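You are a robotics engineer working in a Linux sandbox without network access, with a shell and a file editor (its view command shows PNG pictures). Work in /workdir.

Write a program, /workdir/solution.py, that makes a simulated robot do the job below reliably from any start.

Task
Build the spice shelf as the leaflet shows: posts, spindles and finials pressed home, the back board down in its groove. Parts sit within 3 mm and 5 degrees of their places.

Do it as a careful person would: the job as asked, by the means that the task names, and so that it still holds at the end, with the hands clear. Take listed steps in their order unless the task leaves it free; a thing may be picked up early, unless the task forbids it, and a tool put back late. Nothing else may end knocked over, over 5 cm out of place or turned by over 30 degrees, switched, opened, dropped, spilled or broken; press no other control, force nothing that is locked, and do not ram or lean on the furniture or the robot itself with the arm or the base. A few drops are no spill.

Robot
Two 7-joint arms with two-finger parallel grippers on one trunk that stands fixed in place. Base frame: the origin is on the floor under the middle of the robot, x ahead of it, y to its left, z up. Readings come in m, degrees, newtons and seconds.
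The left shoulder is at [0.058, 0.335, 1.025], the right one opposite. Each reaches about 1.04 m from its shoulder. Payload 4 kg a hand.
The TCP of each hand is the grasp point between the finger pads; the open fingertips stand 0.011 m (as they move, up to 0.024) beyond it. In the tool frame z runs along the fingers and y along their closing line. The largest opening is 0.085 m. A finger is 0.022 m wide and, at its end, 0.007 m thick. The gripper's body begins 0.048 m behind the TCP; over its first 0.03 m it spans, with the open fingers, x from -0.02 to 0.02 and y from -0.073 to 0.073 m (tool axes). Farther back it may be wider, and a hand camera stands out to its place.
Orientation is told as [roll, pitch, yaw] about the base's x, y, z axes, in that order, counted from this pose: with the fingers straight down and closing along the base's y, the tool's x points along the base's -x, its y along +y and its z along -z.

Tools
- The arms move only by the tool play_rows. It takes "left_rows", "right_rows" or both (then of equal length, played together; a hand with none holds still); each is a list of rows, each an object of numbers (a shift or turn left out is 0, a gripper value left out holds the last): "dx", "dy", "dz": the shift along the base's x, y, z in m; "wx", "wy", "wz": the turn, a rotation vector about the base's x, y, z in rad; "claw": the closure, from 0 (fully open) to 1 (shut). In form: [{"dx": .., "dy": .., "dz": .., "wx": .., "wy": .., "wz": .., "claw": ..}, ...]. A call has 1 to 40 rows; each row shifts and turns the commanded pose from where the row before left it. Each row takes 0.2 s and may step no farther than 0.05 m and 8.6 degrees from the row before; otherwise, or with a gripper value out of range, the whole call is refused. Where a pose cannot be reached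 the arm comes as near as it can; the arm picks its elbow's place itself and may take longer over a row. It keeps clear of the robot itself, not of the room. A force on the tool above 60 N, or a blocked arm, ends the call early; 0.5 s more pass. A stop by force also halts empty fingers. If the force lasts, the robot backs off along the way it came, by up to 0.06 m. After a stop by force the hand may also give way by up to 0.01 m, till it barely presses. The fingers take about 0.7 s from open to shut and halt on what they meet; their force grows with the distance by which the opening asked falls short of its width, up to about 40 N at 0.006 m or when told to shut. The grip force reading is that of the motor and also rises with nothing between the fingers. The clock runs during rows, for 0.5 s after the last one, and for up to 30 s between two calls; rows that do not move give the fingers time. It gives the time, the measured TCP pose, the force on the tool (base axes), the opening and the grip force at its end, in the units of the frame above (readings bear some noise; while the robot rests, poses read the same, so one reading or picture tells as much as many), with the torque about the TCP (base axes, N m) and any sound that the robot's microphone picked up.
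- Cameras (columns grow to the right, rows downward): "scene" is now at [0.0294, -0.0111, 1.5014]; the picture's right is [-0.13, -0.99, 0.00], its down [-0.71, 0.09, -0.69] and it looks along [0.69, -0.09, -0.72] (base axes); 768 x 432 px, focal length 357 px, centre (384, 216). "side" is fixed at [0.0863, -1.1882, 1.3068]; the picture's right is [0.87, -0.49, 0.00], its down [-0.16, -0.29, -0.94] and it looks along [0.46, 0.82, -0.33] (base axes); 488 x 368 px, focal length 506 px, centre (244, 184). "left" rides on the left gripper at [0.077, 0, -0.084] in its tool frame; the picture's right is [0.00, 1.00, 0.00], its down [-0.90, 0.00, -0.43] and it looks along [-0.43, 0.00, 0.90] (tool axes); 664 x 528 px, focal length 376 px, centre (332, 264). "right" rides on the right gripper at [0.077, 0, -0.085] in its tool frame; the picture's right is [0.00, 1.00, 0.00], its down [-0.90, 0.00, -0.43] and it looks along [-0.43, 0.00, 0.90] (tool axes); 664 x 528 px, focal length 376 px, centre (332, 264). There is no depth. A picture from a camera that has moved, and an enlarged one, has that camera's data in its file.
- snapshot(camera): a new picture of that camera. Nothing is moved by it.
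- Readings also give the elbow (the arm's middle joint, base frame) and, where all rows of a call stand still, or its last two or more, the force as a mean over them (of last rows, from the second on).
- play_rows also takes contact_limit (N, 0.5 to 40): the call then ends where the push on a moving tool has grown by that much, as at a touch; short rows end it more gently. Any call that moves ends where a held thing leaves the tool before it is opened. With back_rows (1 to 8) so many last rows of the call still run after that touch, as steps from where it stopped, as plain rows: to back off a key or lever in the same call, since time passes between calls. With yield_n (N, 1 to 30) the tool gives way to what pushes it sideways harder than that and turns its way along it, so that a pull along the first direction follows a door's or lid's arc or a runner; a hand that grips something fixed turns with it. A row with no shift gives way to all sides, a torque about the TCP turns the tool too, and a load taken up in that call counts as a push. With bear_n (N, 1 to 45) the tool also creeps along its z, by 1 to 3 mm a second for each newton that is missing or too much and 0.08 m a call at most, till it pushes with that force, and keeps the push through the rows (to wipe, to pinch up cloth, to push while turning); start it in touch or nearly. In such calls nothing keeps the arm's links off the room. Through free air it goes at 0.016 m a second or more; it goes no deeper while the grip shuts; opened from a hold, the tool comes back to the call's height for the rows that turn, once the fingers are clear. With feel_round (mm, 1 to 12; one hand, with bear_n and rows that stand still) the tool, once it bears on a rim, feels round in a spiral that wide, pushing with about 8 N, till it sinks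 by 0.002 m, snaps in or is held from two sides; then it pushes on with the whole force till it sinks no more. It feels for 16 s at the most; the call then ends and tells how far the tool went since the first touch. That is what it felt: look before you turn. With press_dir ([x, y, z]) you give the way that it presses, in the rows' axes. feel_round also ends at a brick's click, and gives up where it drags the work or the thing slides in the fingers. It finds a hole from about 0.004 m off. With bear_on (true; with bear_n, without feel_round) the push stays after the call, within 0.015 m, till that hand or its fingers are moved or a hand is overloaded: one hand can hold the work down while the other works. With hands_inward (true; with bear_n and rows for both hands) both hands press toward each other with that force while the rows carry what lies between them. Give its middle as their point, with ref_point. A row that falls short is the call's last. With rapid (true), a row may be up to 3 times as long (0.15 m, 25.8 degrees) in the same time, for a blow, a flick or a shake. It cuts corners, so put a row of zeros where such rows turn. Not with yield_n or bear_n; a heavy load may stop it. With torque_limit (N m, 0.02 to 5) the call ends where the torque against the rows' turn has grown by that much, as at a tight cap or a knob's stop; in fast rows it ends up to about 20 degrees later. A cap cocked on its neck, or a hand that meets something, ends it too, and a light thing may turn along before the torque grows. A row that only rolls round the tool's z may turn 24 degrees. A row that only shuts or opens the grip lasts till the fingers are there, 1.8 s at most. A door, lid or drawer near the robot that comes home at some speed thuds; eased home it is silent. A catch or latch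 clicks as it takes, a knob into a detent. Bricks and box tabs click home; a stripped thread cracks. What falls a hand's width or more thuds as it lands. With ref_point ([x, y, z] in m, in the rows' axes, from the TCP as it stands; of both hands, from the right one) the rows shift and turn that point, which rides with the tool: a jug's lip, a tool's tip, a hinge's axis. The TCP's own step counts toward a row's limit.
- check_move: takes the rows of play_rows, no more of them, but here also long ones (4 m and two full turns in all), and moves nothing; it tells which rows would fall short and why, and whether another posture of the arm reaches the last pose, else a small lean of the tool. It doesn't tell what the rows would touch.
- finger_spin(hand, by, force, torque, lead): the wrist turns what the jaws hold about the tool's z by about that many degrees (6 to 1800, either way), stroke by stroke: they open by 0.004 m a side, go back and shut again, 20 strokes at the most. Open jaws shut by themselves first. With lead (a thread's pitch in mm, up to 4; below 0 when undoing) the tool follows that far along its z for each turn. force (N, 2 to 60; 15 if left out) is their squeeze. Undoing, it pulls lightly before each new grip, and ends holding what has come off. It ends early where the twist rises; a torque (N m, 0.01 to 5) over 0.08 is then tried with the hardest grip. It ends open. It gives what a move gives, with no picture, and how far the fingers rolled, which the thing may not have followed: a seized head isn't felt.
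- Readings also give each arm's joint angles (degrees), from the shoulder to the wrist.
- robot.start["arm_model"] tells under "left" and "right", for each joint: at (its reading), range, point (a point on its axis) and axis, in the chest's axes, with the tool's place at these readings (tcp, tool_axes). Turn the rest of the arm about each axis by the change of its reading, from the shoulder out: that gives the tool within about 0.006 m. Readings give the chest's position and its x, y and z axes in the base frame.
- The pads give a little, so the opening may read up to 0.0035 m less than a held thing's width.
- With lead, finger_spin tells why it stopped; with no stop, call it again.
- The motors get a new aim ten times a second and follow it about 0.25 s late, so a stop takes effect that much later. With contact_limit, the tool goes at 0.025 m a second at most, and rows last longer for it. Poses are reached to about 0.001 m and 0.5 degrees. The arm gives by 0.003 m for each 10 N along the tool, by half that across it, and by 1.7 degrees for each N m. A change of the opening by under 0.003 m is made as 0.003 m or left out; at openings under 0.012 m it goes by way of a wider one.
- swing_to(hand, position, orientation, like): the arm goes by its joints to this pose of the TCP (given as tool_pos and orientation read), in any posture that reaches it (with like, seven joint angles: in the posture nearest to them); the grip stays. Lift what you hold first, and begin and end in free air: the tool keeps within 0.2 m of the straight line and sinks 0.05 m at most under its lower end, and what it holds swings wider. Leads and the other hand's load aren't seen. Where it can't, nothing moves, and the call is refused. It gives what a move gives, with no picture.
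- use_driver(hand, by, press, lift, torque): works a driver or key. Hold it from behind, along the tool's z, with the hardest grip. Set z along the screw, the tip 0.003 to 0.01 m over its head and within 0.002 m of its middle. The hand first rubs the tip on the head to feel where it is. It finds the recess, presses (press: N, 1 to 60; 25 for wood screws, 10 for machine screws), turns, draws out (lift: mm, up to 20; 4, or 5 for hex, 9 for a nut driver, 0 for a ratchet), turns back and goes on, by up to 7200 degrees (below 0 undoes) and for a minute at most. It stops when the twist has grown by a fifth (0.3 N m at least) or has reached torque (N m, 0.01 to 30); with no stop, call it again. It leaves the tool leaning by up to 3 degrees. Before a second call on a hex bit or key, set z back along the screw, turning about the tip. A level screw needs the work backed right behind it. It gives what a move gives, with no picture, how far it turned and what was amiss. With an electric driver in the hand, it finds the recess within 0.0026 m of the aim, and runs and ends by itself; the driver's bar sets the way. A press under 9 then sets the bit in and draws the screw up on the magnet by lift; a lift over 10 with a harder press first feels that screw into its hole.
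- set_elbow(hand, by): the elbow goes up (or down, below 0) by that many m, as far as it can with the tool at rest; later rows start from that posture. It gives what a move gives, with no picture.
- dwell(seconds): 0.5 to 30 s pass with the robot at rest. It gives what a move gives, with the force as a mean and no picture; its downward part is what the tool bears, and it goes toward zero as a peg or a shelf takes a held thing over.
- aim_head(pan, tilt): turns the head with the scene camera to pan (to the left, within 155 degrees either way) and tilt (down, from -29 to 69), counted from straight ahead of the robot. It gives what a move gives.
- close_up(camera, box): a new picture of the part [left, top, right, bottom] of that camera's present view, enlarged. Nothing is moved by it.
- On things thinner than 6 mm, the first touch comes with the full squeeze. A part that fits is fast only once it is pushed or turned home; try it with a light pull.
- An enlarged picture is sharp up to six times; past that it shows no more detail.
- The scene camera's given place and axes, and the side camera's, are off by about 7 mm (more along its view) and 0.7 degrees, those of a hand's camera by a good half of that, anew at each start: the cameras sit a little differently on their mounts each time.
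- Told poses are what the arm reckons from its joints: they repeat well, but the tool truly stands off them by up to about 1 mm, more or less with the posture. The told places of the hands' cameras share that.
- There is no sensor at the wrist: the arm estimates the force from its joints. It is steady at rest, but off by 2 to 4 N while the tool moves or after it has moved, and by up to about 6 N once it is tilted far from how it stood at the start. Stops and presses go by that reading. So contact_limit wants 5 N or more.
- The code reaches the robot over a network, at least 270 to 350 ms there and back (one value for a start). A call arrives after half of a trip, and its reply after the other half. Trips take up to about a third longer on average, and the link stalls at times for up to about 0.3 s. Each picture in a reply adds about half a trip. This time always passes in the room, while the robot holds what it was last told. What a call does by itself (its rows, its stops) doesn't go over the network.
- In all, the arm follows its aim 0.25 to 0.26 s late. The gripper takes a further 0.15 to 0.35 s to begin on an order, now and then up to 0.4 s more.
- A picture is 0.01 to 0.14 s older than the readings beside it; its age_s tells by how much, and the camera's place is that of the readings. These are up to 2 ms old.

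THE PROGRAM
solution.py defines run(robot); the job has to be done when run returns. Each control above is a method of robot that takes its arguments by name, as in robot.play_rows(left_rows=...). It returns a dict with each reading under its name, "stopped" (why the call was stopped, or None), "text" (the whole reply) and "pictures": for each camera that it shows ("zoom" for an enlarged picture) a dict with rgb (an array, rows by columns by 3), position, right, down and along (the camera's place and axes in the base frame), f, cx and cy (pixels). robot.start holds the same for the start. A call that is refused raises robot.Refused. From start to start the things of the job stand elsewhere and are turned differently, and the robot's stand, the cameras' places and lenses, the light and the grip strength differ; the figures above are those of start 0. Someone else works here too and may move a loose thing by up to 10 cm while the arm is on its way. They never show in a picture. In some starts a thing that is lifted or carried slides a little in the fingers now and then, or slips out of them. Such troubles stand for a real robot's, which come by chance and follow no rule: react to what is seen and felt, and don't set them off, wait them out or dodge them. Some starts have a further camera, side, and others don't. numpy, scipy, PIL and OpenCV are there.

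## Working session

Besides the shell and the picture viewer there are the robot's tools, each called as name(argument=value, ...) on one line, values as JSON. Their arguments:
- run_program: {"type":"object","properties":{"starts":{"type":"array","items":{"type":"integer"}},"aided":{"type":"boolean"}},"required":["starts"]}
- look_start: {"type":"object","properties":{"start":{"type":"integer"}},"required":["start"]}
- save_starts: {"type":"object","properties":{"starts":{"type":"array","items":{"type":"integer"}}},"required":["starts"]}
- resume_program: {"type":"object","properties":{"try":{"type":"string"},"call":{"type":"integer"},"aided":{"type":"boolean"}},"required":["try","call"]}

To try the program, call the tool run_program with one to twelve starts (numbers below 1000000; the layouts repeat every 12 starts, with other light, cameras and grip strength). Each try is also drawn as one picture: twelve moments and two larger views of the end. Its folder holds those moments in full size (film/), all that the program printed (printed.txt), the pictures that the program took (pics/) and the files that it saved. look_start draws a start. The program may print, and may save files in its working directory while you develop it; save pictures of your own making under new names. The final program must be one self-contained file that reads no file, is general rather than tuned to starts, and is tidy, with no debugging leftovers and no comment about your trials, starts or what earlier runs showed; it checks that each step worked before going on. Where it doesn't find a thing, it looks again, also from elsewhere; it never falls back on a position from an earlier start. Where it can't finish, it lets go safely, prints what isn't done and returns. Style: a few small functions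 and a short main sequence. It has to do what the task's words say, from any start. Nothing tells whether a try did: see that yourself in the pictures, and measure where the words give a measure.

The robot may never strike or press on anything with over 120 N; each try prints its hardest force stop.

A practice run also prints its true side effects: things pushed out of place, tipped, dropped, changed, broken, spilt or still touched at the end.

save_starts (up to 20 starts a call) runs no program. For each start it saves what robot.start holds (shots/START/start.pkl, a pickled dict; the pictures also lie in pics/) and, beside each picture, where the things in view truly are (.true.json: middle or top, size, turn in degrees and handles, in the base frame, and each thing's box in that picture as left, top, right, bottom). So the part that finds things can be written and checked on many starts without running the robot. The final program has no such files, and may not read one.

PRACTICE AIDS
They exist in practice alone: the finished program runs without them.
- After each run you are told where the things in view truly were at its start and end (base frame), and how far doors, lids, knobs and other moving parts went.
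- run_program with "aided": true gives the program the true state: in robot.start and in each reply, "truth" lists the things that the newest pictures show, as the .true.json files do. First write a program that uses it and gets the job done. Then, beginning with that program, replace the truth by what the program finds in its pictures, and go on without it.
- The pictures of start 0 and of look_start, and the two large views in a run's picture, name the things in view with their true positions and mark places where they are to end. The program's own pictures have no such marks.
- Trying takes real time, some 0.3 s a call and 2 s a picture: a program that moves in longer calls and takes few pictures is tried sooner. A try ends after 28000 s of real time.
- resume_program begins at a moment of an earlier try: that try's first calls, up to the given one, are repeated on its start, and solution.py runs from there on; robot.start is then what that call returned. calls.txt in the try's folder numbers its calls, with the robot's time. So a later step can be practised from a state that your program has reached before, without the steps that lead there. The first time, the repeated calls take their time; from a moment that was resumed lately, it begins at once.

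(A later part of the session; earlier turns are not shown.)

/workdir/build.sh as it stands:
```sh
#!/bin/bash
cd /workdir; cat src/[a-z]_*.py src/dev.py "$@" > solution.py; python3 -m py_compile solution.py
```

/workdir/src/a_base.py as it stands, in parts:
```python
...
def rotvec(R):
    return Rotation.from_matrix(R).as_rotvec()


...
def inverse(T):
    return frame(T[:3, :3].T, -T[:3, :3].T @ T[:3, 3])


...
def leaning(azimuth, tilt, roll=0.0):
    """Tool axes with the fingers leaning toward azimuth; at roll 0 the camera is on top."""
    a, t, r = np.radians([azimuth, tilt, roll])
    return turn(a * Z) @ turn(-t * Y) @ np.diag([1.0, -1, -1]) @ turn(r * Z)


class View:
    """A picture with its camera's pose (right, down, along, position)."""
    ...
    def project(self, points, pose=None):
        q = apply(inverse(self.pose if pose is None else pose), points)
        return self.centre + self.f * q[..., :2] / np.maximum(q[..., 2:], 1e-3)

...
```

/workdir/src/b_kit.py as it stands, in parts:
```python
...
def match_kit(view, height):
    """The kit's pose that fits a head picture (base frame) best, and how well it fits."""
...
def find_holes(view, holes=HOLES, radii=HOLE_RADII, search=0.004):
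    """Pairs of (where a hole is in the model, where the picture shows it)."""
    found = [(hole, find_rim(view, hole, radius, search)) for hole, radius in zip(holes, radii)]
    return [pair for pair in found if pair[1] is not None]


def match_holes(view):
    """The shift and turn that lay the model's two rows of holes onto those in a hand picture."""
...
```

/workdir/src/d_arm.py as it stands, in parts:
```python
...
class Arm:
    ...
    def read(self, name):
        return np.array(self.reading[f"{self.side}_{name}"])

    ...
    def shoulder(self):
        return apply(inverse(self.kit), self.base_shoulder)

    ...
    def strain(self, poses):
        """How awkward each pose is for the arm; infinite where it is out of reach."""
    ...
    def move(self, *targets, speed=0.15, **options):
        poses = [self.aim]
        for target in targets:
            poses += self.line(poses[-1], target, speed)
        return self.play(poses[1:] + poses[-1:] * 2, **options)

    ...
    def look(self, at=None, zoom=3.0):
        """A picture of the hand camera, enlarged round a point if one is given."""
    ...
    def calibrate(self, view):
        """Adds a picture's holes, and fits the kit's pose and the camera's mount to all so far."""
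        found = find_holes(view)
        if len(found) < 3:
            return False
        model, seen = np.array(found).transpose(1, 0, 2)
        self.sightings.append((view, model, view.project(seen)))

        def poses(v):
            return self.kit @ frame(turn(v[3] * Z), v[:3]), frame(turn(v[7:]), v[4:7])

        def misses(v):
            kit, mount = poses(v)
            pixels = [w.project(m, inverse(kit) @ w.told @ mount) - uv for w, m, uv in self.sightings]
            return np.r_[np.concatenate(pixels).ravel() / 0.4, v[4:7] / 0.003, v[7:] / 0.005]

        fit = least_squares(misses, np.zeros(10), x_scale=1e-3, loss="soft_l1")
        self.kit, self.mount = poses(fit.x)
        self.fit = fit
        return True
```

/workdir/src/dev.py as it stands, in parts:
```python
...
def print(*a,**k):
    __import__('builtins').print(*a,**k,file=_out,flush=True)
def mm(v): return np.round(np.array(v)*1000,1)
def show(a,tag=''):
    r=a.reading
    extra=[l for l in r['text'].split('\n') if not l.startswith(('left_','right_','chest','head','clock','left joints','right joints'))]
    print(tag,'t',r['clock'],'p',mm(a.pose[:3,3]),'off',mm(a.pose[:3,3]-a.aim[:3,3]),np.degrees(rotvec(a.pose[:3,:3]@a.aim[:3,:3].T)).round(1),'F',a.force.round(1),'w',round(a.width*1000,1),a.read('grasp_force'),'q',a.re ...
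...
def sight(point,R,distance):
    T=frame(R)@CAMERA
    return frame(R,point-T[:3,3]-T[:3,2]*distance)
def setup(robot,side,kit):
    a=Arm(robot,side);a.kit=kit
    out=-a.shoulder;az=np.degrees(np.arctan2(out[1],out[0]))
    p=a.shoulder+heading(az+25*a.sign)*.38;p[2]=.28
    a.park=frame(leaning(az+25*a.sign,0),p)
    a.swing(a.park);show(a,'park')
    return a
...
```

```bash
cd /workdir && ls runs runs/008_start1 runs/008_start1/pics && cat runs/008_start1/log.txt | cut -c1-220; cat runs/007_start0/log.txt | cut -c1-200
```

```text
runs:
002_start0
004_start5
005_start0
006_start0
007_start0
008_start1

runs/008_start1:
calls.txt
film
film.png
log.txt
pics
printed.txt
solution.py
views.pkl

runs/008_start1/pics:
000_left.json
000_left.png
000_right.json
000_right.png
000_scene.json
000_scene.png
000_side.json
000_side.png
006_right.json
006_right.png
009_right.json
009_right.png
012_right.json
012_right.png
014_right.json
014_right.png
017_zoom.json
017_zoom.png
021_right.json
021_right.png
023_right.json
023_right.png
024_side.json
024_side.png
025_zoom.json
025_zoom.png
034_side.json
034_side.png
035_zoom.json
035_zoom.png
039_side.json
039_side.png
040_zoom.json
040_zoom.png
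041_right.json
041_right.png
052_side.json
052_side.png
053_zoom.json
053_zoom.png
054_right.json
054_right.png
055_zoom.json
055_zoom.png
058_side.json
058_side.png
059_zoom.json
059_zoom.png
060_right.json
060_right.png
061_zoom.json
061_zoom.png
062_zoom.json
062_zoom.png
park t 9.0 p [-274.1  333.9  279.5] off [0. 0. 0.] [0. 0. 0.] F [-1.4  0.7  0.2] w 85.2 0.1 q [-4 10 -9 94  2 76 -1]
park t 17.2 p [-270.9 -307.3  280. ] off [0. 0. 0.] [0. 0. 0.] F [-1.5  1.4 -0.9] w 85.2 0.1 q [-8 11 -9 94  2 76 -1]
True 9 [ 0.7176 -0.0259  0.7767]
cal t 25.8 p [-55.1 -88.1  92.7] off [0. 0. 0.] [0. 0. 0.] F [0.9 1.5 0.3] w 85.2 0.0 q [ 22  44   6  78  -9  44 -67]
False 9 [ 0.7176 -0.0259  0.7767] [ 0.      0.     -0.1108] [ 0. -0. -0.] [-0.0682  0.1556  0.0079] 0.06581271039597625
cal t 31.8 p [-63.8 -73.2  92.4] off [0. 0. 0.] [0. 0. 0.] F [0.3 0.7 0.6] w 85.2 0.0 q [  4  48 -32  77  31  48  64]
False 9 [ 0.7176 -0.0259  0.7767] [ 0.      0.     -0.1108] [ 0. -0. -0.] [-0.0682  0.1556  0.0079] 0.06581271039597625
cal t 35.7 p [-57.7 -79.6  66.4] off [0. 0. 0.] [0. 0. 0.] F [0.6 0.6 1. ] w 85.2 0.1 q [ 14  46 -11  78  11  41  -2]
True 5 [ 0.714  -0.0279  0.777 ] [ 0.      0.     -0.0843] [-0.   3.8 -0.2] [-0.1431  0.1997 -0.0078] 0.1220966227118922
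look t 38.6 p [  78.6 -128.1  120.5] off [0. 0. 0.] [0. 0. 0.] F [-1.3  0.2  0.7] w 85.2 0.1 q [ 9 52 -9 59  9 45 -2]
inf 0.7438571490141018
above t 44.9 p [ 98.  -30.7 124.7] off [0. 0. 0.] [0. 0. 0.] F [ 0.9  2.  -0.1] w 29.7 0.0 q [  9  79 -36   1   8  87  80] right hand out of reach, approached as far as the arm can: row 17 (row 17: joint 4 at its end (1 
[-12.   -0.7  46.7]
at t 47.3 p [104.5 -30.7  91. ] off [0. 0. 0.] [0. 0. 0.] F [ 0.7 -0.3  0.3] w 29.7 0.1 q [  9  82 -36   2   8  84  82] right hand out of reach, approached as far as the arm can: row 6 (row 6: joint 4 at its end (1 is at
   T arched back board [0.825, -0.03, 0.796] -90.0 0 [0.752, 0.84]
   T oak shelf board [0.715, -0.03, 0.761] -90.0 0 [0.752, 0.77]
   T shelf kit board [0.715, -0.03, 0.756] -90.0 0 [0.74, 0.772]
loose t 50.2 p [104.5 -30.7  91.1] off [0.  0.  0.1] [0. 0. 0.] F [ 0.8 -0.3  0.2] w 12.9 0.0 q [  9  82 -36   2   8  84  82]
pull 1 t 52.6 p [105.  -30.4  78.3] off [-2.  -0.4  0.3] [ 0.1 -0.5 -0.3] F [ 0.3  0.9 -1.1] w 12.9 0.0 q [  8  81 -36   6   8  80  82]
   T arched back board [0.824, -0.03, 0.796] -90.0 1 [0.752, 0.84]
pull 2 t 54.1 p [102.9 -30.4  78.1] off [-1.1 -0.4  0.1] [ 0.1 -0.1  0.1] F [2.2 0.5 0.1] w 12.9 0.0 q [  9  82 -36   2   8  83  82]
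   T arched back board [0.823, -0.03, 0.796] -90.0 2 [0.752, 0.84]
pull 3 t 55.6 p [ 99.8 -30.2  78.4] off [-1.2 -0.2  0.4] [0.1 0.  0.2] F [0.4 1.1 0.1] w 12.9 0.0 q [  7  80 -36   9   7  79  82]
   T arched back board [0.822, -0.03, 0.796] -90.0 5 [0.752, 0.84]
pull 4 t 57.0 p [ 97.9 -29.9  78.2] off [-0.1  0.1  0.2] [ 0.1 -0.1  0.1] F [3.  0.6 0.3] w 12.9 1.0 q [  6  79 -36  13   7  77  82]
   T arched back board [0.821, -0.03, 0.796] -90.0 6 [0.752, 0.84]
pull 5 t 58.4 p [ 96.8 -29.9  78. ] off [1.8 0.1 0. ] [ 0.2 -0.3  0. ] F [ 7.3  2.3 -1.2] w 13.2 3.1 q [  5  78 -36  16   7  75  81]
   T arched back board [0.821, -0.03, 0.796] -90.0 7 [0.752, 0.84]
   T arched back board [0.821, -0.03, 0.796] -90.0 7 [0.752, 0.84]
   T oak shelf board [0.715, -0.03, 0.761] -90.0 0 [0.752, 0.77]
   T shelf kit board [0.715, -0.03, 0.756] -90.0 0 [0.74, 0.772]
shut t 62.2 p [101.1 -29.8  78.2] off [-0.9  0.2  0.2] [ 0.2  0.2 -0. ] F [-0.5  0.7  0.6] w 8.4 41.8 q [  8  81 -36   5   7  82  82]
   T arched back board [0.822, -0.03, 0.796] -90.0 6 [0.752, 0.84]
   T oak shelf board [0.715, -0.03, 0.761] -90.0 0 [0.752, 0.77]
   T shelf kit board [0.715, -0.03, 0.756] -90.0 0 [0.74, 0.772]
lift 1 t 65.1 p [100.7 -30.1  82.1] off [-0.6 -0.1 -0.8] [ 0.2  0.3 -0.1] F [ 0.2  0.8 -2.6] w 8.1 42.6 q [  8  81 -36   5   7  82  82]
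   T arched back board [0.821, -0.03, 0.8] -90.0 6 [0.756, 0.844]
lift 2 t 66.6 p [100.5 -29.9  87.8] off [-0.1  0.1 -0.1] [ 0.   0.2 -0. ] F [-0.7  0.6 -1.9] w 8.1 41.0 q [  8  81 -35   4   7  83  82]
   T arched back board [0.821, -0.03, 0.806] -90.0 6 [0.761, 0.85]
lift 3 t 68.2 p [ 99.7 -30.1  92.8] off [-0.2 -0.1 -0. ] [0.2 0.1 0. ] F [-1.2 -0.  -2.1] w 8.1 41.4 q [  8  80 -36   5   7  83  82]
   T arched back board [0.821, -0.03, 0.811] -90.0 7 [0.766, 0.855]
lift 4 t 69.8 p [ 99.6 -29.7  97.2] off [ 0.4  0.3 -0.6] [0.1 0.  0.2] F [ 0.4 -1.  -3.3] w 8.1 41.9 q [  9  81 -36   3   7  84  82]
   T arched back board [0.821, -0.03, 0.815] -90.0 7 [0.77, 0.86]
lift 5 t 71.4 p [ 98.2 -30.2 103.3] off [-0.3 -0.2  0.5] [0.1 0.  0.2] F [-0.8 -0.  -1.4] w 8.1 41.8 q [  9  80 -35   3   7  85  81]
   T arched back board [0.82, -0.031, 0.821] -90.0 7 [0.776, 0.866]
lift 6 t 73.0 p [ 98.2 -30.1 107.6] off [ 0.4 -0.1 -0.1] [ 0.1 -0.1  0.1] F [ 0.9  0.1 -2.5] w 8.1 41.8 q [  9  80 -35   2   6  86  81]
   T arched back board [0.82, -0.03, 0.826] -90.0 7 [0.781, 0.87]
lift 7 t 74.6 p [ 97.3 -30.  112.9] off [0.2 0.  0.2] [ 0.1 -0.1  0.1] F [ 1.4  0.4 -2.3] w 8.1 41.5 q [  9  80 -35   1   6  86  81]
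   T arched back board [0.819, -0.03, 0.831] -90.0 7 [0.786, 0.876]
lift 8 t 76.2 p [ 96.7 -30.  117.9] off [0.3 0.  0.3] [ 0.1 -0.1  0.1] F [ 0.7  2.6 -1.6] w 8.1 41.8 q [  9  80 -35   1   6  86  81]
   T arched back board [0.818, -0.03, 0.836] -90.0 7 [0.791, 0.88]
   T arched back board [0.818, -0.03, 0.836] -90.0 7 [0.791, 0.88]
   T oak shelf board [0.715, -0.03, 0.761] -90.0 0 [0.752, 0.77]
   T shelf kit board [0.715, -0.03, 0.756] -90.0 0 [0.74, 0.772]
0.7327185979763152
over t 80.9 p [ 38.4 -30.4 111.2] off [0. 0. 0.] [0. 0. 0.] F [ 0.8  0.6 -0.1] w 8.1 41.8 q [  3  70 -36  27   5  78  75]
   T arched back board [0.752, -0.031, 0.829] -90.0 1 [0.784, 0.873]
   T oak shelf board [0.715, -0.03, 0.761] -90.0 0 [0.752, 0.77]
   T shelf kit board [0.715, -0.03, 0.756] -90.0 0 [0.74, 0.772]
park t 9.0 p [-272.3 -253.9  280.6] off [0. 0. 0.] [0. 0. 0.] F [ 0.   0.  -0.9] w 85.1 0.1 q [-16  10  -9  94   2  75  -1]
park t 16.6 p [-274.2  394.1  280.1] off [0. 0. 0.] [0. 0. 0.] F [ 0.6 -1.2  0.5] w 85.1 0.0 q [  1  10 -11  95   2  75  -1]
True 8 [ 0.7107 -0.1297  0.7695]
cal t 25.6 p [-61.4  77.7  92.6] off [ 0.6  0.9 -0.6] [-0.  -0.2 -0.1] F [-0.5  1.5  0.7] w 85.1 0.1 q [ 20  56 -30  60  29  55  68]
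True 6 [ 0.7153 -0.1294  0.7704] [0.     0.     0.2689] [-2.9 -3.6 -1.2] [-0.0023 -0.0162  0.0603] 0.11454624943547953
cal t 31.6 p [-50.6  92.4  91.5] off [ 0.8  1.3 -1.7] [ 0.   0.3 -0.1] F [-0.7  0.9  0.6] w 85.1 0.2 q [ 32  53   4  59  -6  54 -71]
True 6 [ 0.7155 -0.1296  0.7699] [0.     0.     0.2245] [-3.2 -3.9 -0.7] [-0.0276  0.0361  0.1056] 0.11047534763561617
cal t 35.4 p [-54.4  83.8  62.9] off [ 1.   0.9 -2.8] [ 0.3  0.  -0.3] F [ 0.7 -0.   0.4] w 85.1 0.0 q [ 26  56 -13  60  13  51  -2]
True 6 [ 0.7152 -0.1294  0.7708] [0.     0.     0.1695] [-2.9 -3.3 -1.7] [ 0.0199 -0.0264  0.1673] 0.13295085792982192
at t 42.5 p [-38.5 232.9  43.5] off [ 1.5  0.9 -2.5] [ 0.2  0.2 -0.1] F [1.8 0.4 0.7] w 30.0 0.0 q [17 60 -9 51  9 70 -4]
shut t 44.3 p [-38.5 232.5  43.7] off [ 1.5  0.5 -2.3] [ 0.2  0.2 -0.1] F [ 1.4 -1.1  0.8] w 12.5 39.7 q [17 60 -9 51  9 70 -4]
up3 t 46.1 p [-38.4 232.6  46.6] off [ 1.6  0.6 -2.4] [-0.   0.2 -0.1] F [-0.4 -3.   0.1] w 12.5 39.6 q [17 60 -9 51  8 70 -4]
up t 48.7 p [-38.5 233.2 113.8] off [ 1.5  1.2 -2.2] [ 0.2  0.2 -0.1] F [-0.4  0.5 -0.3] w 12.5 40.2 q [17 57 -9 45  8 79 -3]
   T turned spindle [0.675, 0.24, 0.786] -90.0 0 [0.755, 0.818]
   T turned spindle [0.675, 0.194, 0.786] -90.0 0 [0.755, 0.818]
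   T turned spindle [0.675, 0.148, 0.786] -90.0 0 [0.755, 0.818]
   T turned spindle [0.675, 0.104, 0.857] -92.0 0 [0.826, 0.889]
   T turned spindle [0.75, 0.217, 0.786] -90.0 0 [0.755, 0.818]
   T turned spindle [0.75, 0.171, 0.786] -90.0 0 [0.755, 0.818]
   T turned spindle [0.75, 0.125, 0.786] -90.0 0 [0.755, 0.818]
over t 51.9 p [-36.6 121.4  63.8] off [ 1.4  1.4 -2.2] [ 0.1  0.3 -0. ] F [-0.3 -0.1  1.3] w 12.5 40.1 q [27 70 -9 26  9 85 -2]
down 0.011 t 53.9 p [-36.7 121.5  61.3] off [ 1.3  1.5 -1.7] [ 0.1  0.3 -0. ] F [-0.  -0.3  0.9] w 12.5 40.3 q [27 70 -9 26  9 85 -2]
down 0.008 t 55.5 p [-36.3 121.4  58.3] off [ 1.7  1.4 -1.7] [ 0.1  0.3 -0. ] F [-0.  -1.6  2.1] w 12.5 40.0 q [27 70 -9 26  9 84 -2]
down 0.005 t 57.1 p [-36.3 121.4  58.3] off [1.7 1.4 1.3] [ 0.1  0.3 -0. ] F [-1.1 -1.1  5.7] w 12.5 39.8 q [27 70 -9 26  9 84 -2]
down 0.002 t 58.7 p [-36.3 121.3  58.3] off [1.7 1.3 4.3] [ 0.1  0.3 -0. ] F [-2.  -0.7  9.2] w 12.5 39.7 q [27 70 -9 26  9 84 -2]
down 0 t 60.2 p [-35.8 120.9  58.2] off [2.2 0.9 6.2] [ 0.1  0.2 -0. ] F [-2.2 -0.6 11.4] w 12.5 39.7 q [27 70 -9 26  9 84 -2]
down -0.002 t 61.8 p [-35.9 120.7  58.2] off [2.1 0.7 8.2] [ 0.1  0.  -0. ] F [-1.8 -0.3 13.3] w 12.5 40.1 q [27 70 -9 27  9 84 -2]
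down -0.004 t 63.4 p [-35.  120.4  58.1] off [ 3.   0.4 10.1] [ 0.  -0.1  0.1] F [-1.6 -0.5 15.4] w 12.5 39.6 q [27 70 -9 27  9 84 -2]
down -0.006 t 65.0 p [-34.8 120.3  58.1] off [ 3.2  0.3 12.1] [-0.1 -0.3  0.1] F [-1.7 -1.  16.8] w 12.5 39.5 q [27 70 -9 27  9 83 -2]
down -0.008 t 66.5 p [-36.4 119.2  47.4] off [ 1.6 -0.8  3.4] [-0.1  0.  -0.1] F [-1.5 -0.3  6. ] w 12.5 39.4 q [27 70 -9 28  9 82 -2] heard: snap
back t 68.9 p [-37.2 120.3  47.4] off [ 0.8  0.3 -4.6] [-0.1  0.3 -0.1] F [-0.3 -2.9 -2.8] w 12.5 40.5 q [27 70 -9 28  8 83 -2]
pull t 70.3 p [-37.1 120.1  48.6] off [ 0.9  0.1 -5.4] [-0.   0.4 -0. ] F [-0.  -3.2 -4.2] w 12.5 39.6 q [27 70 -9 28  8 83 -2]
open t 72.7 p [-36.9 120.1  47.5] off [ 1.1  0.1 -6.5] [-0.1  0.3 -0. ] F [-0.6  1.3 -0.1] w 30.0 0.2 q [27 70 -9 28  8 83 -2]
   T turned spindle [0.675, 0.24, 0.786] -90.0 0 [0.755, 0.818]
   T turned spindle [0.675, 0.194, 0.786] -90.0 0 [0.755, 0.818]
   T turned spindle [0.675, 0.148, 0.786] -90.0 0 [0.755, 0.818]
   T turned spindle [0.677, -0.009, 0.793] -102.0 0 [0.761, 0.824]
   T turned spindle [0.75, 0.217, 0.786] -90.0 0 [0.755, 0.818]
   T turned spindle [0.75, 0.171, 0.786] -90.0 0 [0.755, 0.818]
   T turned spindle [0.75, 0.125, 0.786] -90.0 0 [0.755, 0.818]
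at t 81.2 p [-38.4 279.3  43.6] off [ 1.6  1.3 -2.4] [ 0.2  0.1 -0.2] F [-0.6  0.9  1.5] w 30.0 0.0 q [12 49 -7 79  8 38 -5]
shut t 83.3 p [-38.5 278.6  44. ] off [ 1.5  0.6 -2. ] [ 0.1  0.2 -0.3] F [-0.3 -0.1  1.9] w 12.5 39.9 q [12 49 -7 79  8 38 -5]
up3 t 85.1 p [-38.5 278.4  47.1] off [ 1.5  0.4 -1.9] [ 0.2  0.2 -0.2] F [ 0.1 -0.8  1.5] w 12.5 39.7 q [12 48 -7 79  8 38 -5]
up t 87.6 p [-38.8 279.  113.7] off [ 1.2  1.  -2.3] [ 0.2  0.1 -0.2] F [-1.1  0.6  1.7] w 12.5 40.2 q [12 43 -8 75  8 47 -4]
   T turned spindle [0.675, 0.24, 0.786] -90.0 0 [0.755, 0.818]
   T turned spindle [0.675, 0.194, 0.786] -90.0 0 [0.755, 0.818]
   T turned spindle [0.675, 0.149, 0.857] -92.0 0 [0.825, 0.888]
   T turned spindle [0.677, -0.009, 0.793] -102.0 0 [0.761, 0.824]
   T turned spindle [0.75, 0.217, 0.786] -90.0 0 [0.755, 0.818]
   T turned spindle [0.75, 0.171, 0.786] -90.0 0 [0.755, 0.818]
   T turned spindle [0.75, 0.125, 0.786] -90.0 0 [0.755, 0.818]
over t 91.5 p [-36.6  80.5  64. ] off [ 1.4  0.5 -2. ] [ 0.3 -0.1 -0.1] F [-0.1 -0.2  0.9] w 12.5 39.8 q [28 58 -9 54 10 53 -5]
down 0.011 t 93.5 p [-36.7  80.6  61.2] off [ 1.3  0.6 -1.8] [ 0.3 -0.1 -0.1] F [ 0.1 -0.2 -0.1] w 12.5 39.7 q [28 58 -9 55 10 53 -5]
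down 0.008 t 95.0 p [-36.5  80.5  58. ] off [ 1.5  0.5 -2. ] [ 0.3 -0.1 -0.1] F [ 0.1 -0.8  0. ] w 12.5 40.1 q [28 58 -9 55 10 53 -5]
down 0.005 t 96.6 p [-36.5  80.4  55.1] off [ 1.5  0.4 -1.9] [ 0.3 -0.1 -0.1] F [-1.   1.   0.5] w 12.5 40.0 q [28 58 -9 55 10 52 -5]
down 0.002 t 98.2 p [-36.7  80.4  52. ] off [ 1.3  0.4 -2. ] [ 0.3 -0.1 -0.1] F [-0.5 -1.   1.7] w 12.5 39.8 q [28 59 -9 55 10 52 -5]
down 0 t 99.8 p [-36.8  80.7  50.8] off [ 1.2  0.7 -1.2] [ 0.2 -0.1 -0.1] F [-0.8 -1.6  2.9] w 12.5 39.7 q [28 59 -9 55 10 52 -5]
down -0.002 t 101.3 p [-36.7  80.7  50.8] off [1.3 0.7 0.8] [ 0.2 -0.1 -0. ] F [-1.3 -1.1  4.6] w 12.5 39.6 q [28 59 -9 55 10 52 -5]
down -0.004 t 102.9 p [-36.6  80.6  50.7] off [1.4 0.6 2.7] [ 0.2 -0.1 -0. ] F [-2.3 -0.4  7. ] w 12.5 39.9 q [28 59 -9 55 10 52 -5]
down -0.006 t 104.5 p [-36.6  80.5  50.7] off [1.4 0.5 4.7] [ 0.2 -0.1 -0. ] F [-3.3  0.2  9.5] w 12.5 39.6 q [28 59 -9 55 10 52 -5]
down -0.008 t 106.1 p [-36.6  80.5  50.6] off [1.4 0.5 6.6] [ 0.2 -0.1 -0. ] F [-4.4  0.9 11.9] w 12.5 39.9 q [28 59 -9 55 10 52 -5]
back t 108.5 p [-36.6  80.5  50.8] off [ 1.4  0.5 -1.2] [ 0.2 -0.1 -0. ] F [-1.  -1.   3.9] w 12.5 40.1 q [28 59 -9 55 10 52 -5]
open t 109.9 p [-36.6  80.9  50.4] off [ 1.4  0.9 -1.6] [ 0.2 -0.2  0. ] F [-1.6  0.1  1.3] w 30.0 0.0 q [28 59 -9 55 10 52 -5]
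   T turned spindle [0.675, 0.24, 0.786] -90.0 0 [0.755, 0.818]
   T turned spindle [0.675, 0.194, 0.786] -90.0 0 [0.755, 0.818]
   T turned spindle [0.678, -0.049, 0.794] -107.0 0 [0.762, 0.825]
   T turned spindle [0.678, -0.009, 0.793] -102.0 0 [0.761, 0.824]
   T turned spindle [0.75, 0.217, 0.786] -90.0 0 [0.755, 0.818]
   T turned spindle [0.75, 0.171, 0.786] -90.0 0 [0.755, 0.818]
   T turned spindle [0.75, 0.125, 0.786] -90.0 0 [0.755, 0.818]
at t 118.9 p [-38.6 325.   44. ] off [ 1.4  1.  -2. ] [ 0.   0.2 -0.4] F [-1.4  0.   1.4] w 30.0 0.1 q [ 9 45 -5 88  7 27 -5]
shut t 121.1 p [-38.6 324.6  44.3] off [ 1.4  0.6 -1.7] [-0.   0.2 -0.3] F [-0.9 -0.7  1.7] w 12.5 39.8 q [ 9 45 -5 88  7 27 -5]
up3 t 122.9 p [-38.7 324.6  47.2] off [ 1.3  0.6 -1.8] [-0.   0.2 -0.3] F [-1.9  0.1  1.4] w 12.5 40.2 q [ 9 45 -5 88  7 27 -5]
up t 125.5 p [-38.5 325.  114.5] off [ 1.5  1.  -1.5] [ 0.   0.2 -0.4] F [-1.3 -0.5 -0.2] w 12.5 39.7 q [ 8 39 -8 85  8 36 -5]
   T turned spindle [0.675, 0.24, 0.786] -90.0 0 [0.755, 0.818]
   T turned spindle [0.675, 0.195, 0.857] -90.0 0 [0.826, 0.889]
   T turned spindle [0.678, -0.049, 0.794] -107.0 0 [0.762, 0.825]
   T turned spindle [0.678, -0.009, 0.793] -102.0 0 [0.761, 0.824]
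   T turned spindle [0.75, 0.217, 0.786] -90.0 0 [0.755, 0.818]
   T turned spindle [0.75, 0.171, 0.786] -90.0 0 [0.755, 0.818]
   T turned spindle [0.75, 0.125, 0.786] -90.0 0 [0.755, 0.818]
over t 129.9 p [-34.3  41.   64.4] off [ 1.7  1.  -1.6] [-0.1 -0.1 -0.1] F [-1.6  0.1 -1.7] w 12.5 38.8 q [ 30  58 -10  56  11  47  -6]
down 0.011 t 131.9 p [-34.4  40.9  60.8] off [ 1.6  0.9 -2.2] [ 0.   0.  -0.1] F [-0.6  1.   0.9] w 12.5 40.4 q [ 30  58 -10  56  11  46  -6]
down 0.008 t 133.5 p [-34.1  40.6  58.9] off [ 1.9  0.6 -1.1] [ 0.   0.  -0.1] F [-0.8  0.8  3.2] w 12.5 39.5 q [ 30  58 -10  56  11  46  -6]
down 0.005 t 135.0 p [-34.1  40.6  58.9] off [1.9 0.6 1.9] [-0.1 -0.1 -0.1] F [-1.6  1.3  5.7] w 12.5 39.8 q [ 30  58 -10  56  11  46  -6]
down 0.002 t 136.6 p [-34.1  40.5  58.9] off [1.9 0.5 4.9] [-0.1 -0.1 -0.1] F [-2.9  2.2  9.1] w 12.5 39.5 q [ 30  58 -10  56  11  46  -6]
down 0 t 138.2 p [-34.   40.5  58.9] off [2.  0.5 6.9] [-0.1 -0.1 -0.1] F [-3.7  2.7 11.5] w 12.5 39.6 q [ 30  58 -10  56  11  46  -6]
down -0.002 t 139.8 p [-33.9  40.3  58.9] off [2.1 0.3 8.9] [-0.1 -0.1 -0.1] F [-4.5  3.3 13.7] w 12.5 39.7 q [ 30  58 -10  56  11  46  -6]
down -0.004 t 141.3 p [-33.4  40.   58.8] off [ 2.6  0.  10.8] [-0.1 -0.2 -0.1] F [-4.7  3.7 15.6] w 12.5 40.1 q [ 30  58 -10  56  11  46  -6]
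down -0.006 t 142.9 p [-33.4  40.   58.8] off [ 2.6  0.  12.8] [-0.2 -0.3 -0.1] F [-4.6  3.3 17.3] w 12.5 39.7 q [ 30  58 -10  56  11  46  -6]
down -0.008 t 144.5 p [-32.6  39.4  58.6] off [ 3.4 -0.6 14.6] [-0.3 -0.4 -0.1] F [-4.6  3.1 19.2] w 12.5 39.7 q [ 30  58 -10  56  11  46  -6]
back t 146.9 p [-32.5  39.3  58.6] off [ 3.5 -0.7  6.6] [-0.3 -0.5 -0.1] F [-1.1  1.  11.2] w 12.5 39.8 q [ 30  58 -10  56  11  45  -6]
open t 148.7 p [-32.7  39.5  58.4] off [ 3.3 -0.5  6.4] [-0.3 -0.5 -0.1] F [-0.5  0.2  1.3] w 30.0 0.1 q [ 30  58 -10  56  11  45  -6]
   T turned spindle [0.675, 0.24, 0.786] -90.0 0 [0.755, 0.818]
   T turned spindle [0.644, -0.084, 0.768] -137.0 118 [0.746, 0.791]
   T turned spindle [0.678, -0.049, 0.794] -107.0 0 [0.762, 0.825]
   T turned spindle [0.678, -0.01, 0.793] -102.0 0 [0.761, 0.824]
   T turned spindle [0.75, 0.217, 0.786] -90.0 0 [0.755, 0.818]
   T turned spindle [0.75, 0.171, 0.786] -90.0 0 [0.755, 0.818]
   T turned spindle [0.75, 0.125, 0.786] -90.0 0 [0.755, 0.818]
```

View /workdir/start0/pics/000_scene.png

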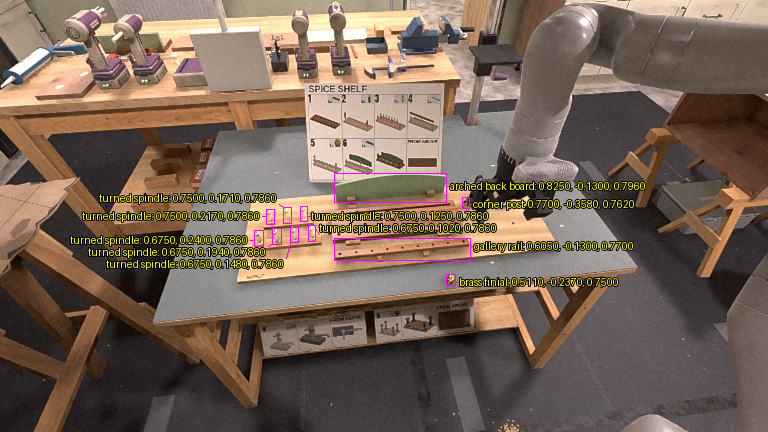

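```bash
cd /workdir && cat mont.py; R=runs/008_start1/pics; python3 mont.py /tmp/m1.png 3 0.8 $R/006_right.png $R/009_right.png $R/014_right.png $R/017_zoom.png $R/023_right.png $R/054_right.png; python3 mont.py /tmp/m2.png 3 0.8 $R/040_zoom.png $R/055_zoom.png $R/059_zoom.png $R/060_right.png $R/061_zoom.png $R/062_zoom.png
```

```text
import sys
from PIL import Image, ImageDraw
def mont(files,out,cols=2,scale=1.0):
    ims=[Image.open(f).convert('RGB') for f in files]
    ims=[i.resize((int(i.width*scale),int(i.height*scale)),Image.LANCZOS) for i in ims]
    w=max(i.width for i in ims);h=max(i.height for i in ims)
    rows=(len(ims)+cols-1)//cols
    W=Image.new('RGB',(w*cols,h*rows))
    for j,i in enumerate(ims):
        ImageDraw.Draw(i).text((4,2),files[j].split('/')[-1],fill=(255,255,0))
        W.paste(i,((j%cols)*w,(j//cols)*h))
    W.save(out)
if __name__=='__main__':
    mont(sys.argv[4:],sys.argv[1],int(sys.argv[2]),float(sys.argv[3]))
```

View /tmp/m1.png

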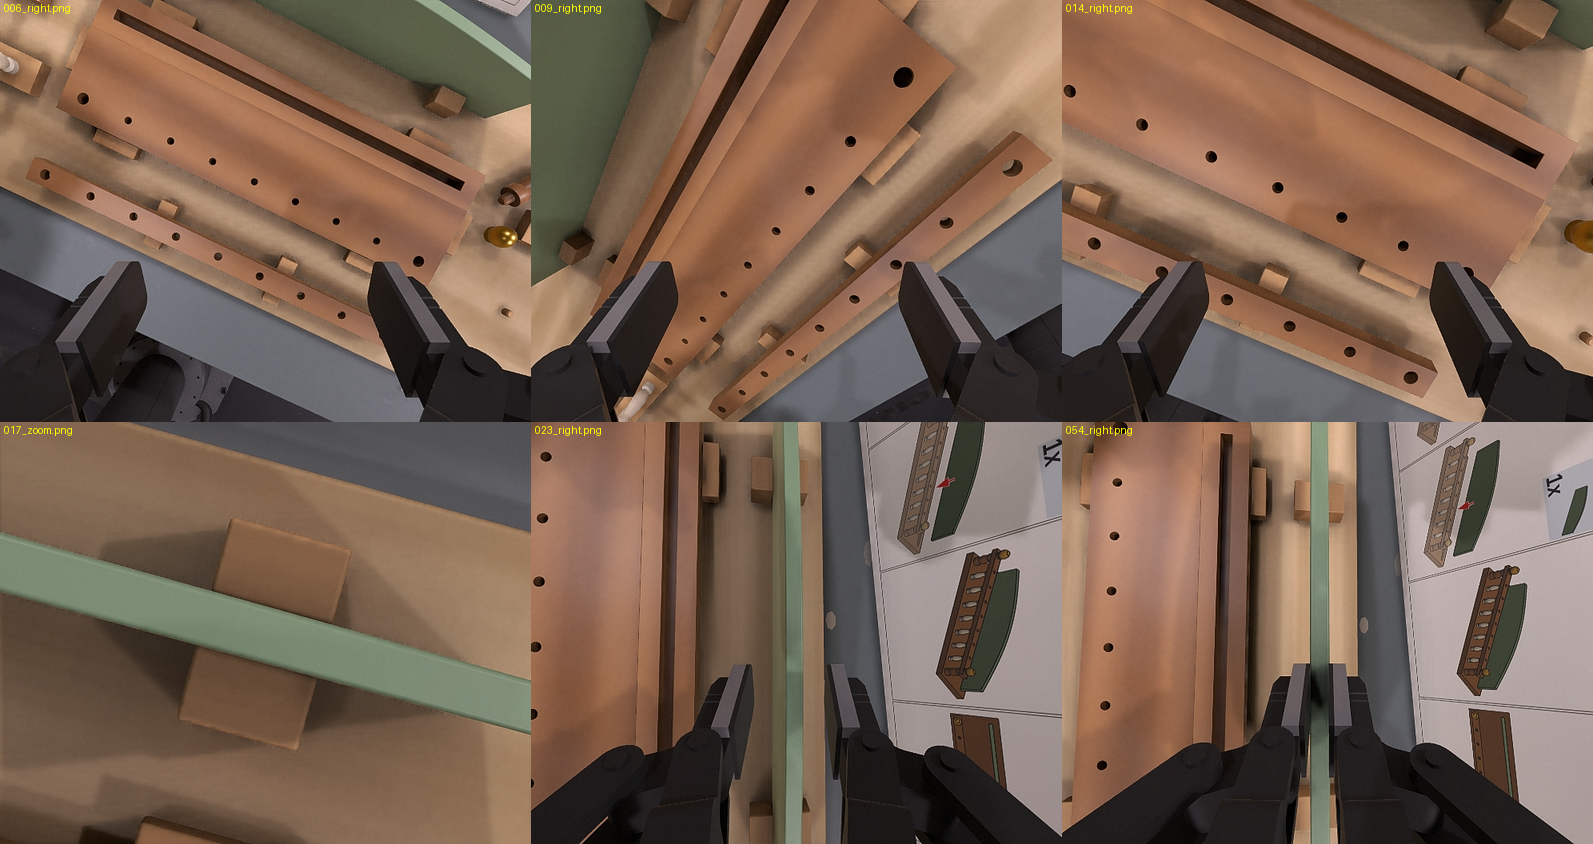

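View /tmp/m2.png

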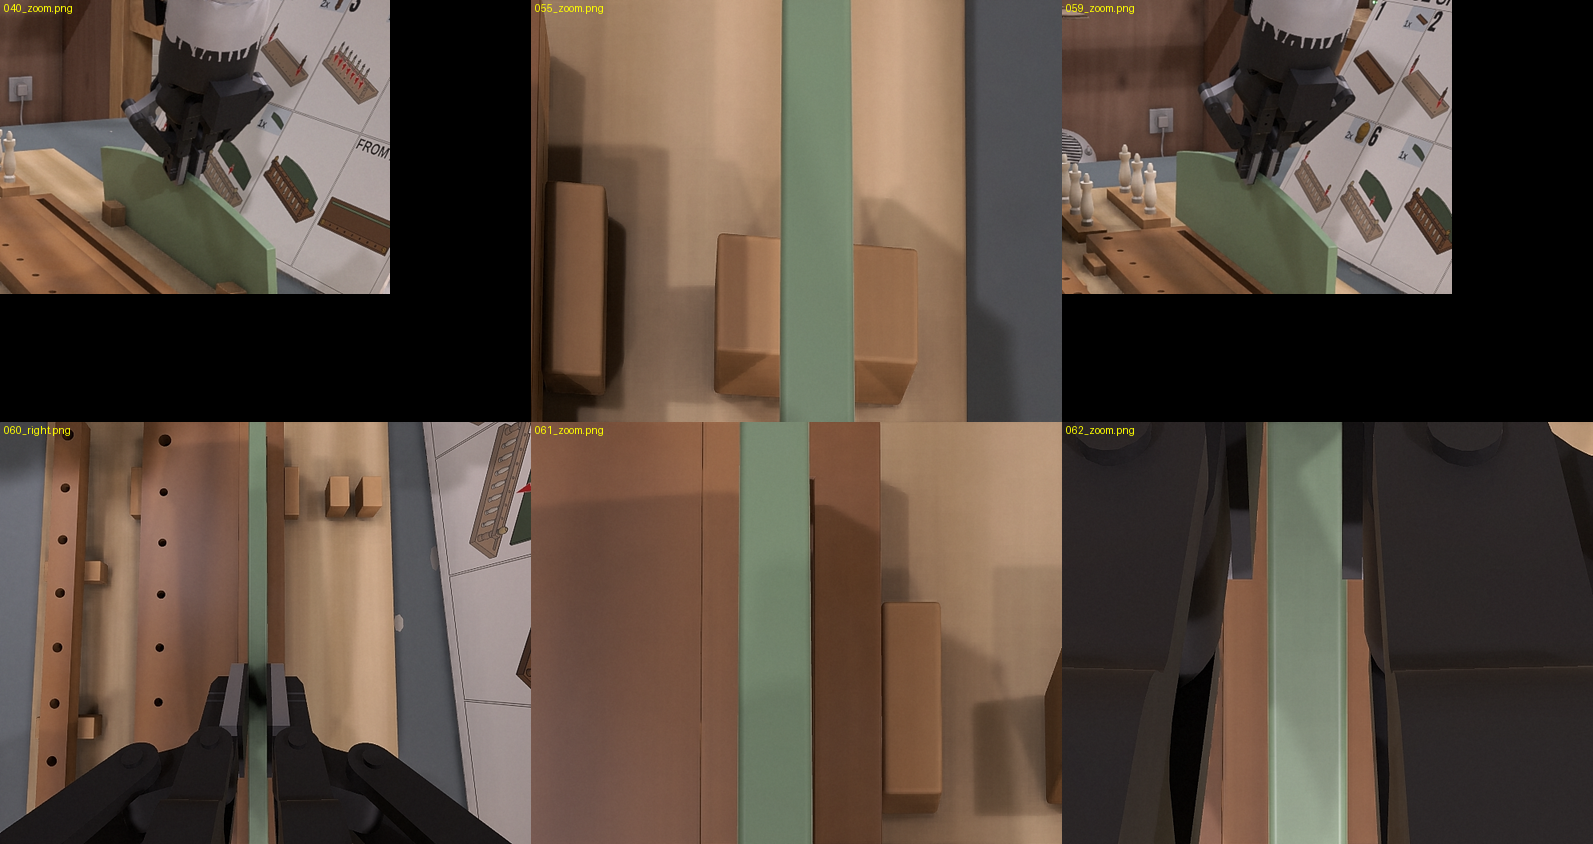

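```bash
cd /workdir && python3 - <<'E'
import re
s=open('src/d_arm.py').read()
s=s.replace("found = find_holes(view)\n","found = find_holes(view, search=0.014)\n")
open('src/d_arm.py','w').write(s)
E
cat > exp5.py <<'E'
def run(robot):
    sc,kit=match_kit(View(robot.start['pictures']['scene']),.77)
    l=setup(robot,'left',kit);r=setup(robot,'right',kit)
    a=r if np.linalg.norm(r.shoulder[:2]-(0,-.25))<.8 else l
    views=[]
    def keep(tag,v,reply=None):
        d=dict(v.__dict__);d['rgb']=d['rgb'].astype(np.uint8);views.append((tag,d))
    rep=robot.snapshot(camera='scene');T=[rep.get('truth')]
    v=View(rep['pictures']['scene'],lambda T:inverse(kit)@T)
    for P,k in (((0,-.3,-.01),4),((-.15,-.1,-.01),3)):
        c=v.project(np.array(P));h=v.size/k/2
        keep('scene',View(robot.close_up(camera='scene',box=np.r_[c-h,c+h].tolist())['pictures']['zoom']))
    P=np.array([-.05,a.sign*.02,0]);out=P-a.shoulder;az=np.degrees(np.arctan2(out[1],out[0]))
    a.move(sight(P,leaning(az,22),.27),speed=.24);v=a.look()
    a.kit=a.kit@match_holes(v);v.pose=inverse(a.kit)@v.told;keep('cal',v)
    print(a.calibrate(v),len(a.sightings[-1][1]),a.kit[:3,3])
    for roll in (80,-80):
        P=np.array([-.038,a.sign*.05,0])
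        a.move(sight(P,leaning(az,15,roll),.2),speed=.24);show(a,'cal');v=a.look();keep('cal',v)
        print(a.calibrate(v),len(a.sightings[-1][1]),a.kit[:3,3],np.degrees(rotvec(a.kit[:3,:3])),mm(a.mount[:3,3]),np.degrees(rotvec(a.mount[:3,:3])),np.sqrt(np.mean(a.fit.fun**2))*.4)
    for P in ((-.17,-.12,-.02),(-.04,-.3,-.018),(.04,-.3,-.018)):
        P=np.array(P);out=P-a.shoulder;az=np.degrees(np.arctan2(out[1],out[0]))
        c=[sight(P,leaning(az,t),.3 if P[0]<0 else .24) for t in (25.5,32,40,48)]
        G=c[int(np.argmin([a.strain(g)+.3*i for i,g in enumerate(c)]))]
        a.move(G,speed=.24);show(a,'survey');keep('survey',a.look());T.append(robot.snapshot(camera='scene').get('truth') if P[0]>0 else None)
    pickle.dump((a.side,a.kit,a.mount,views,T),open('views.pkl','wb'))
E
./build.sh exp5.py
```

```text
(no output)
```

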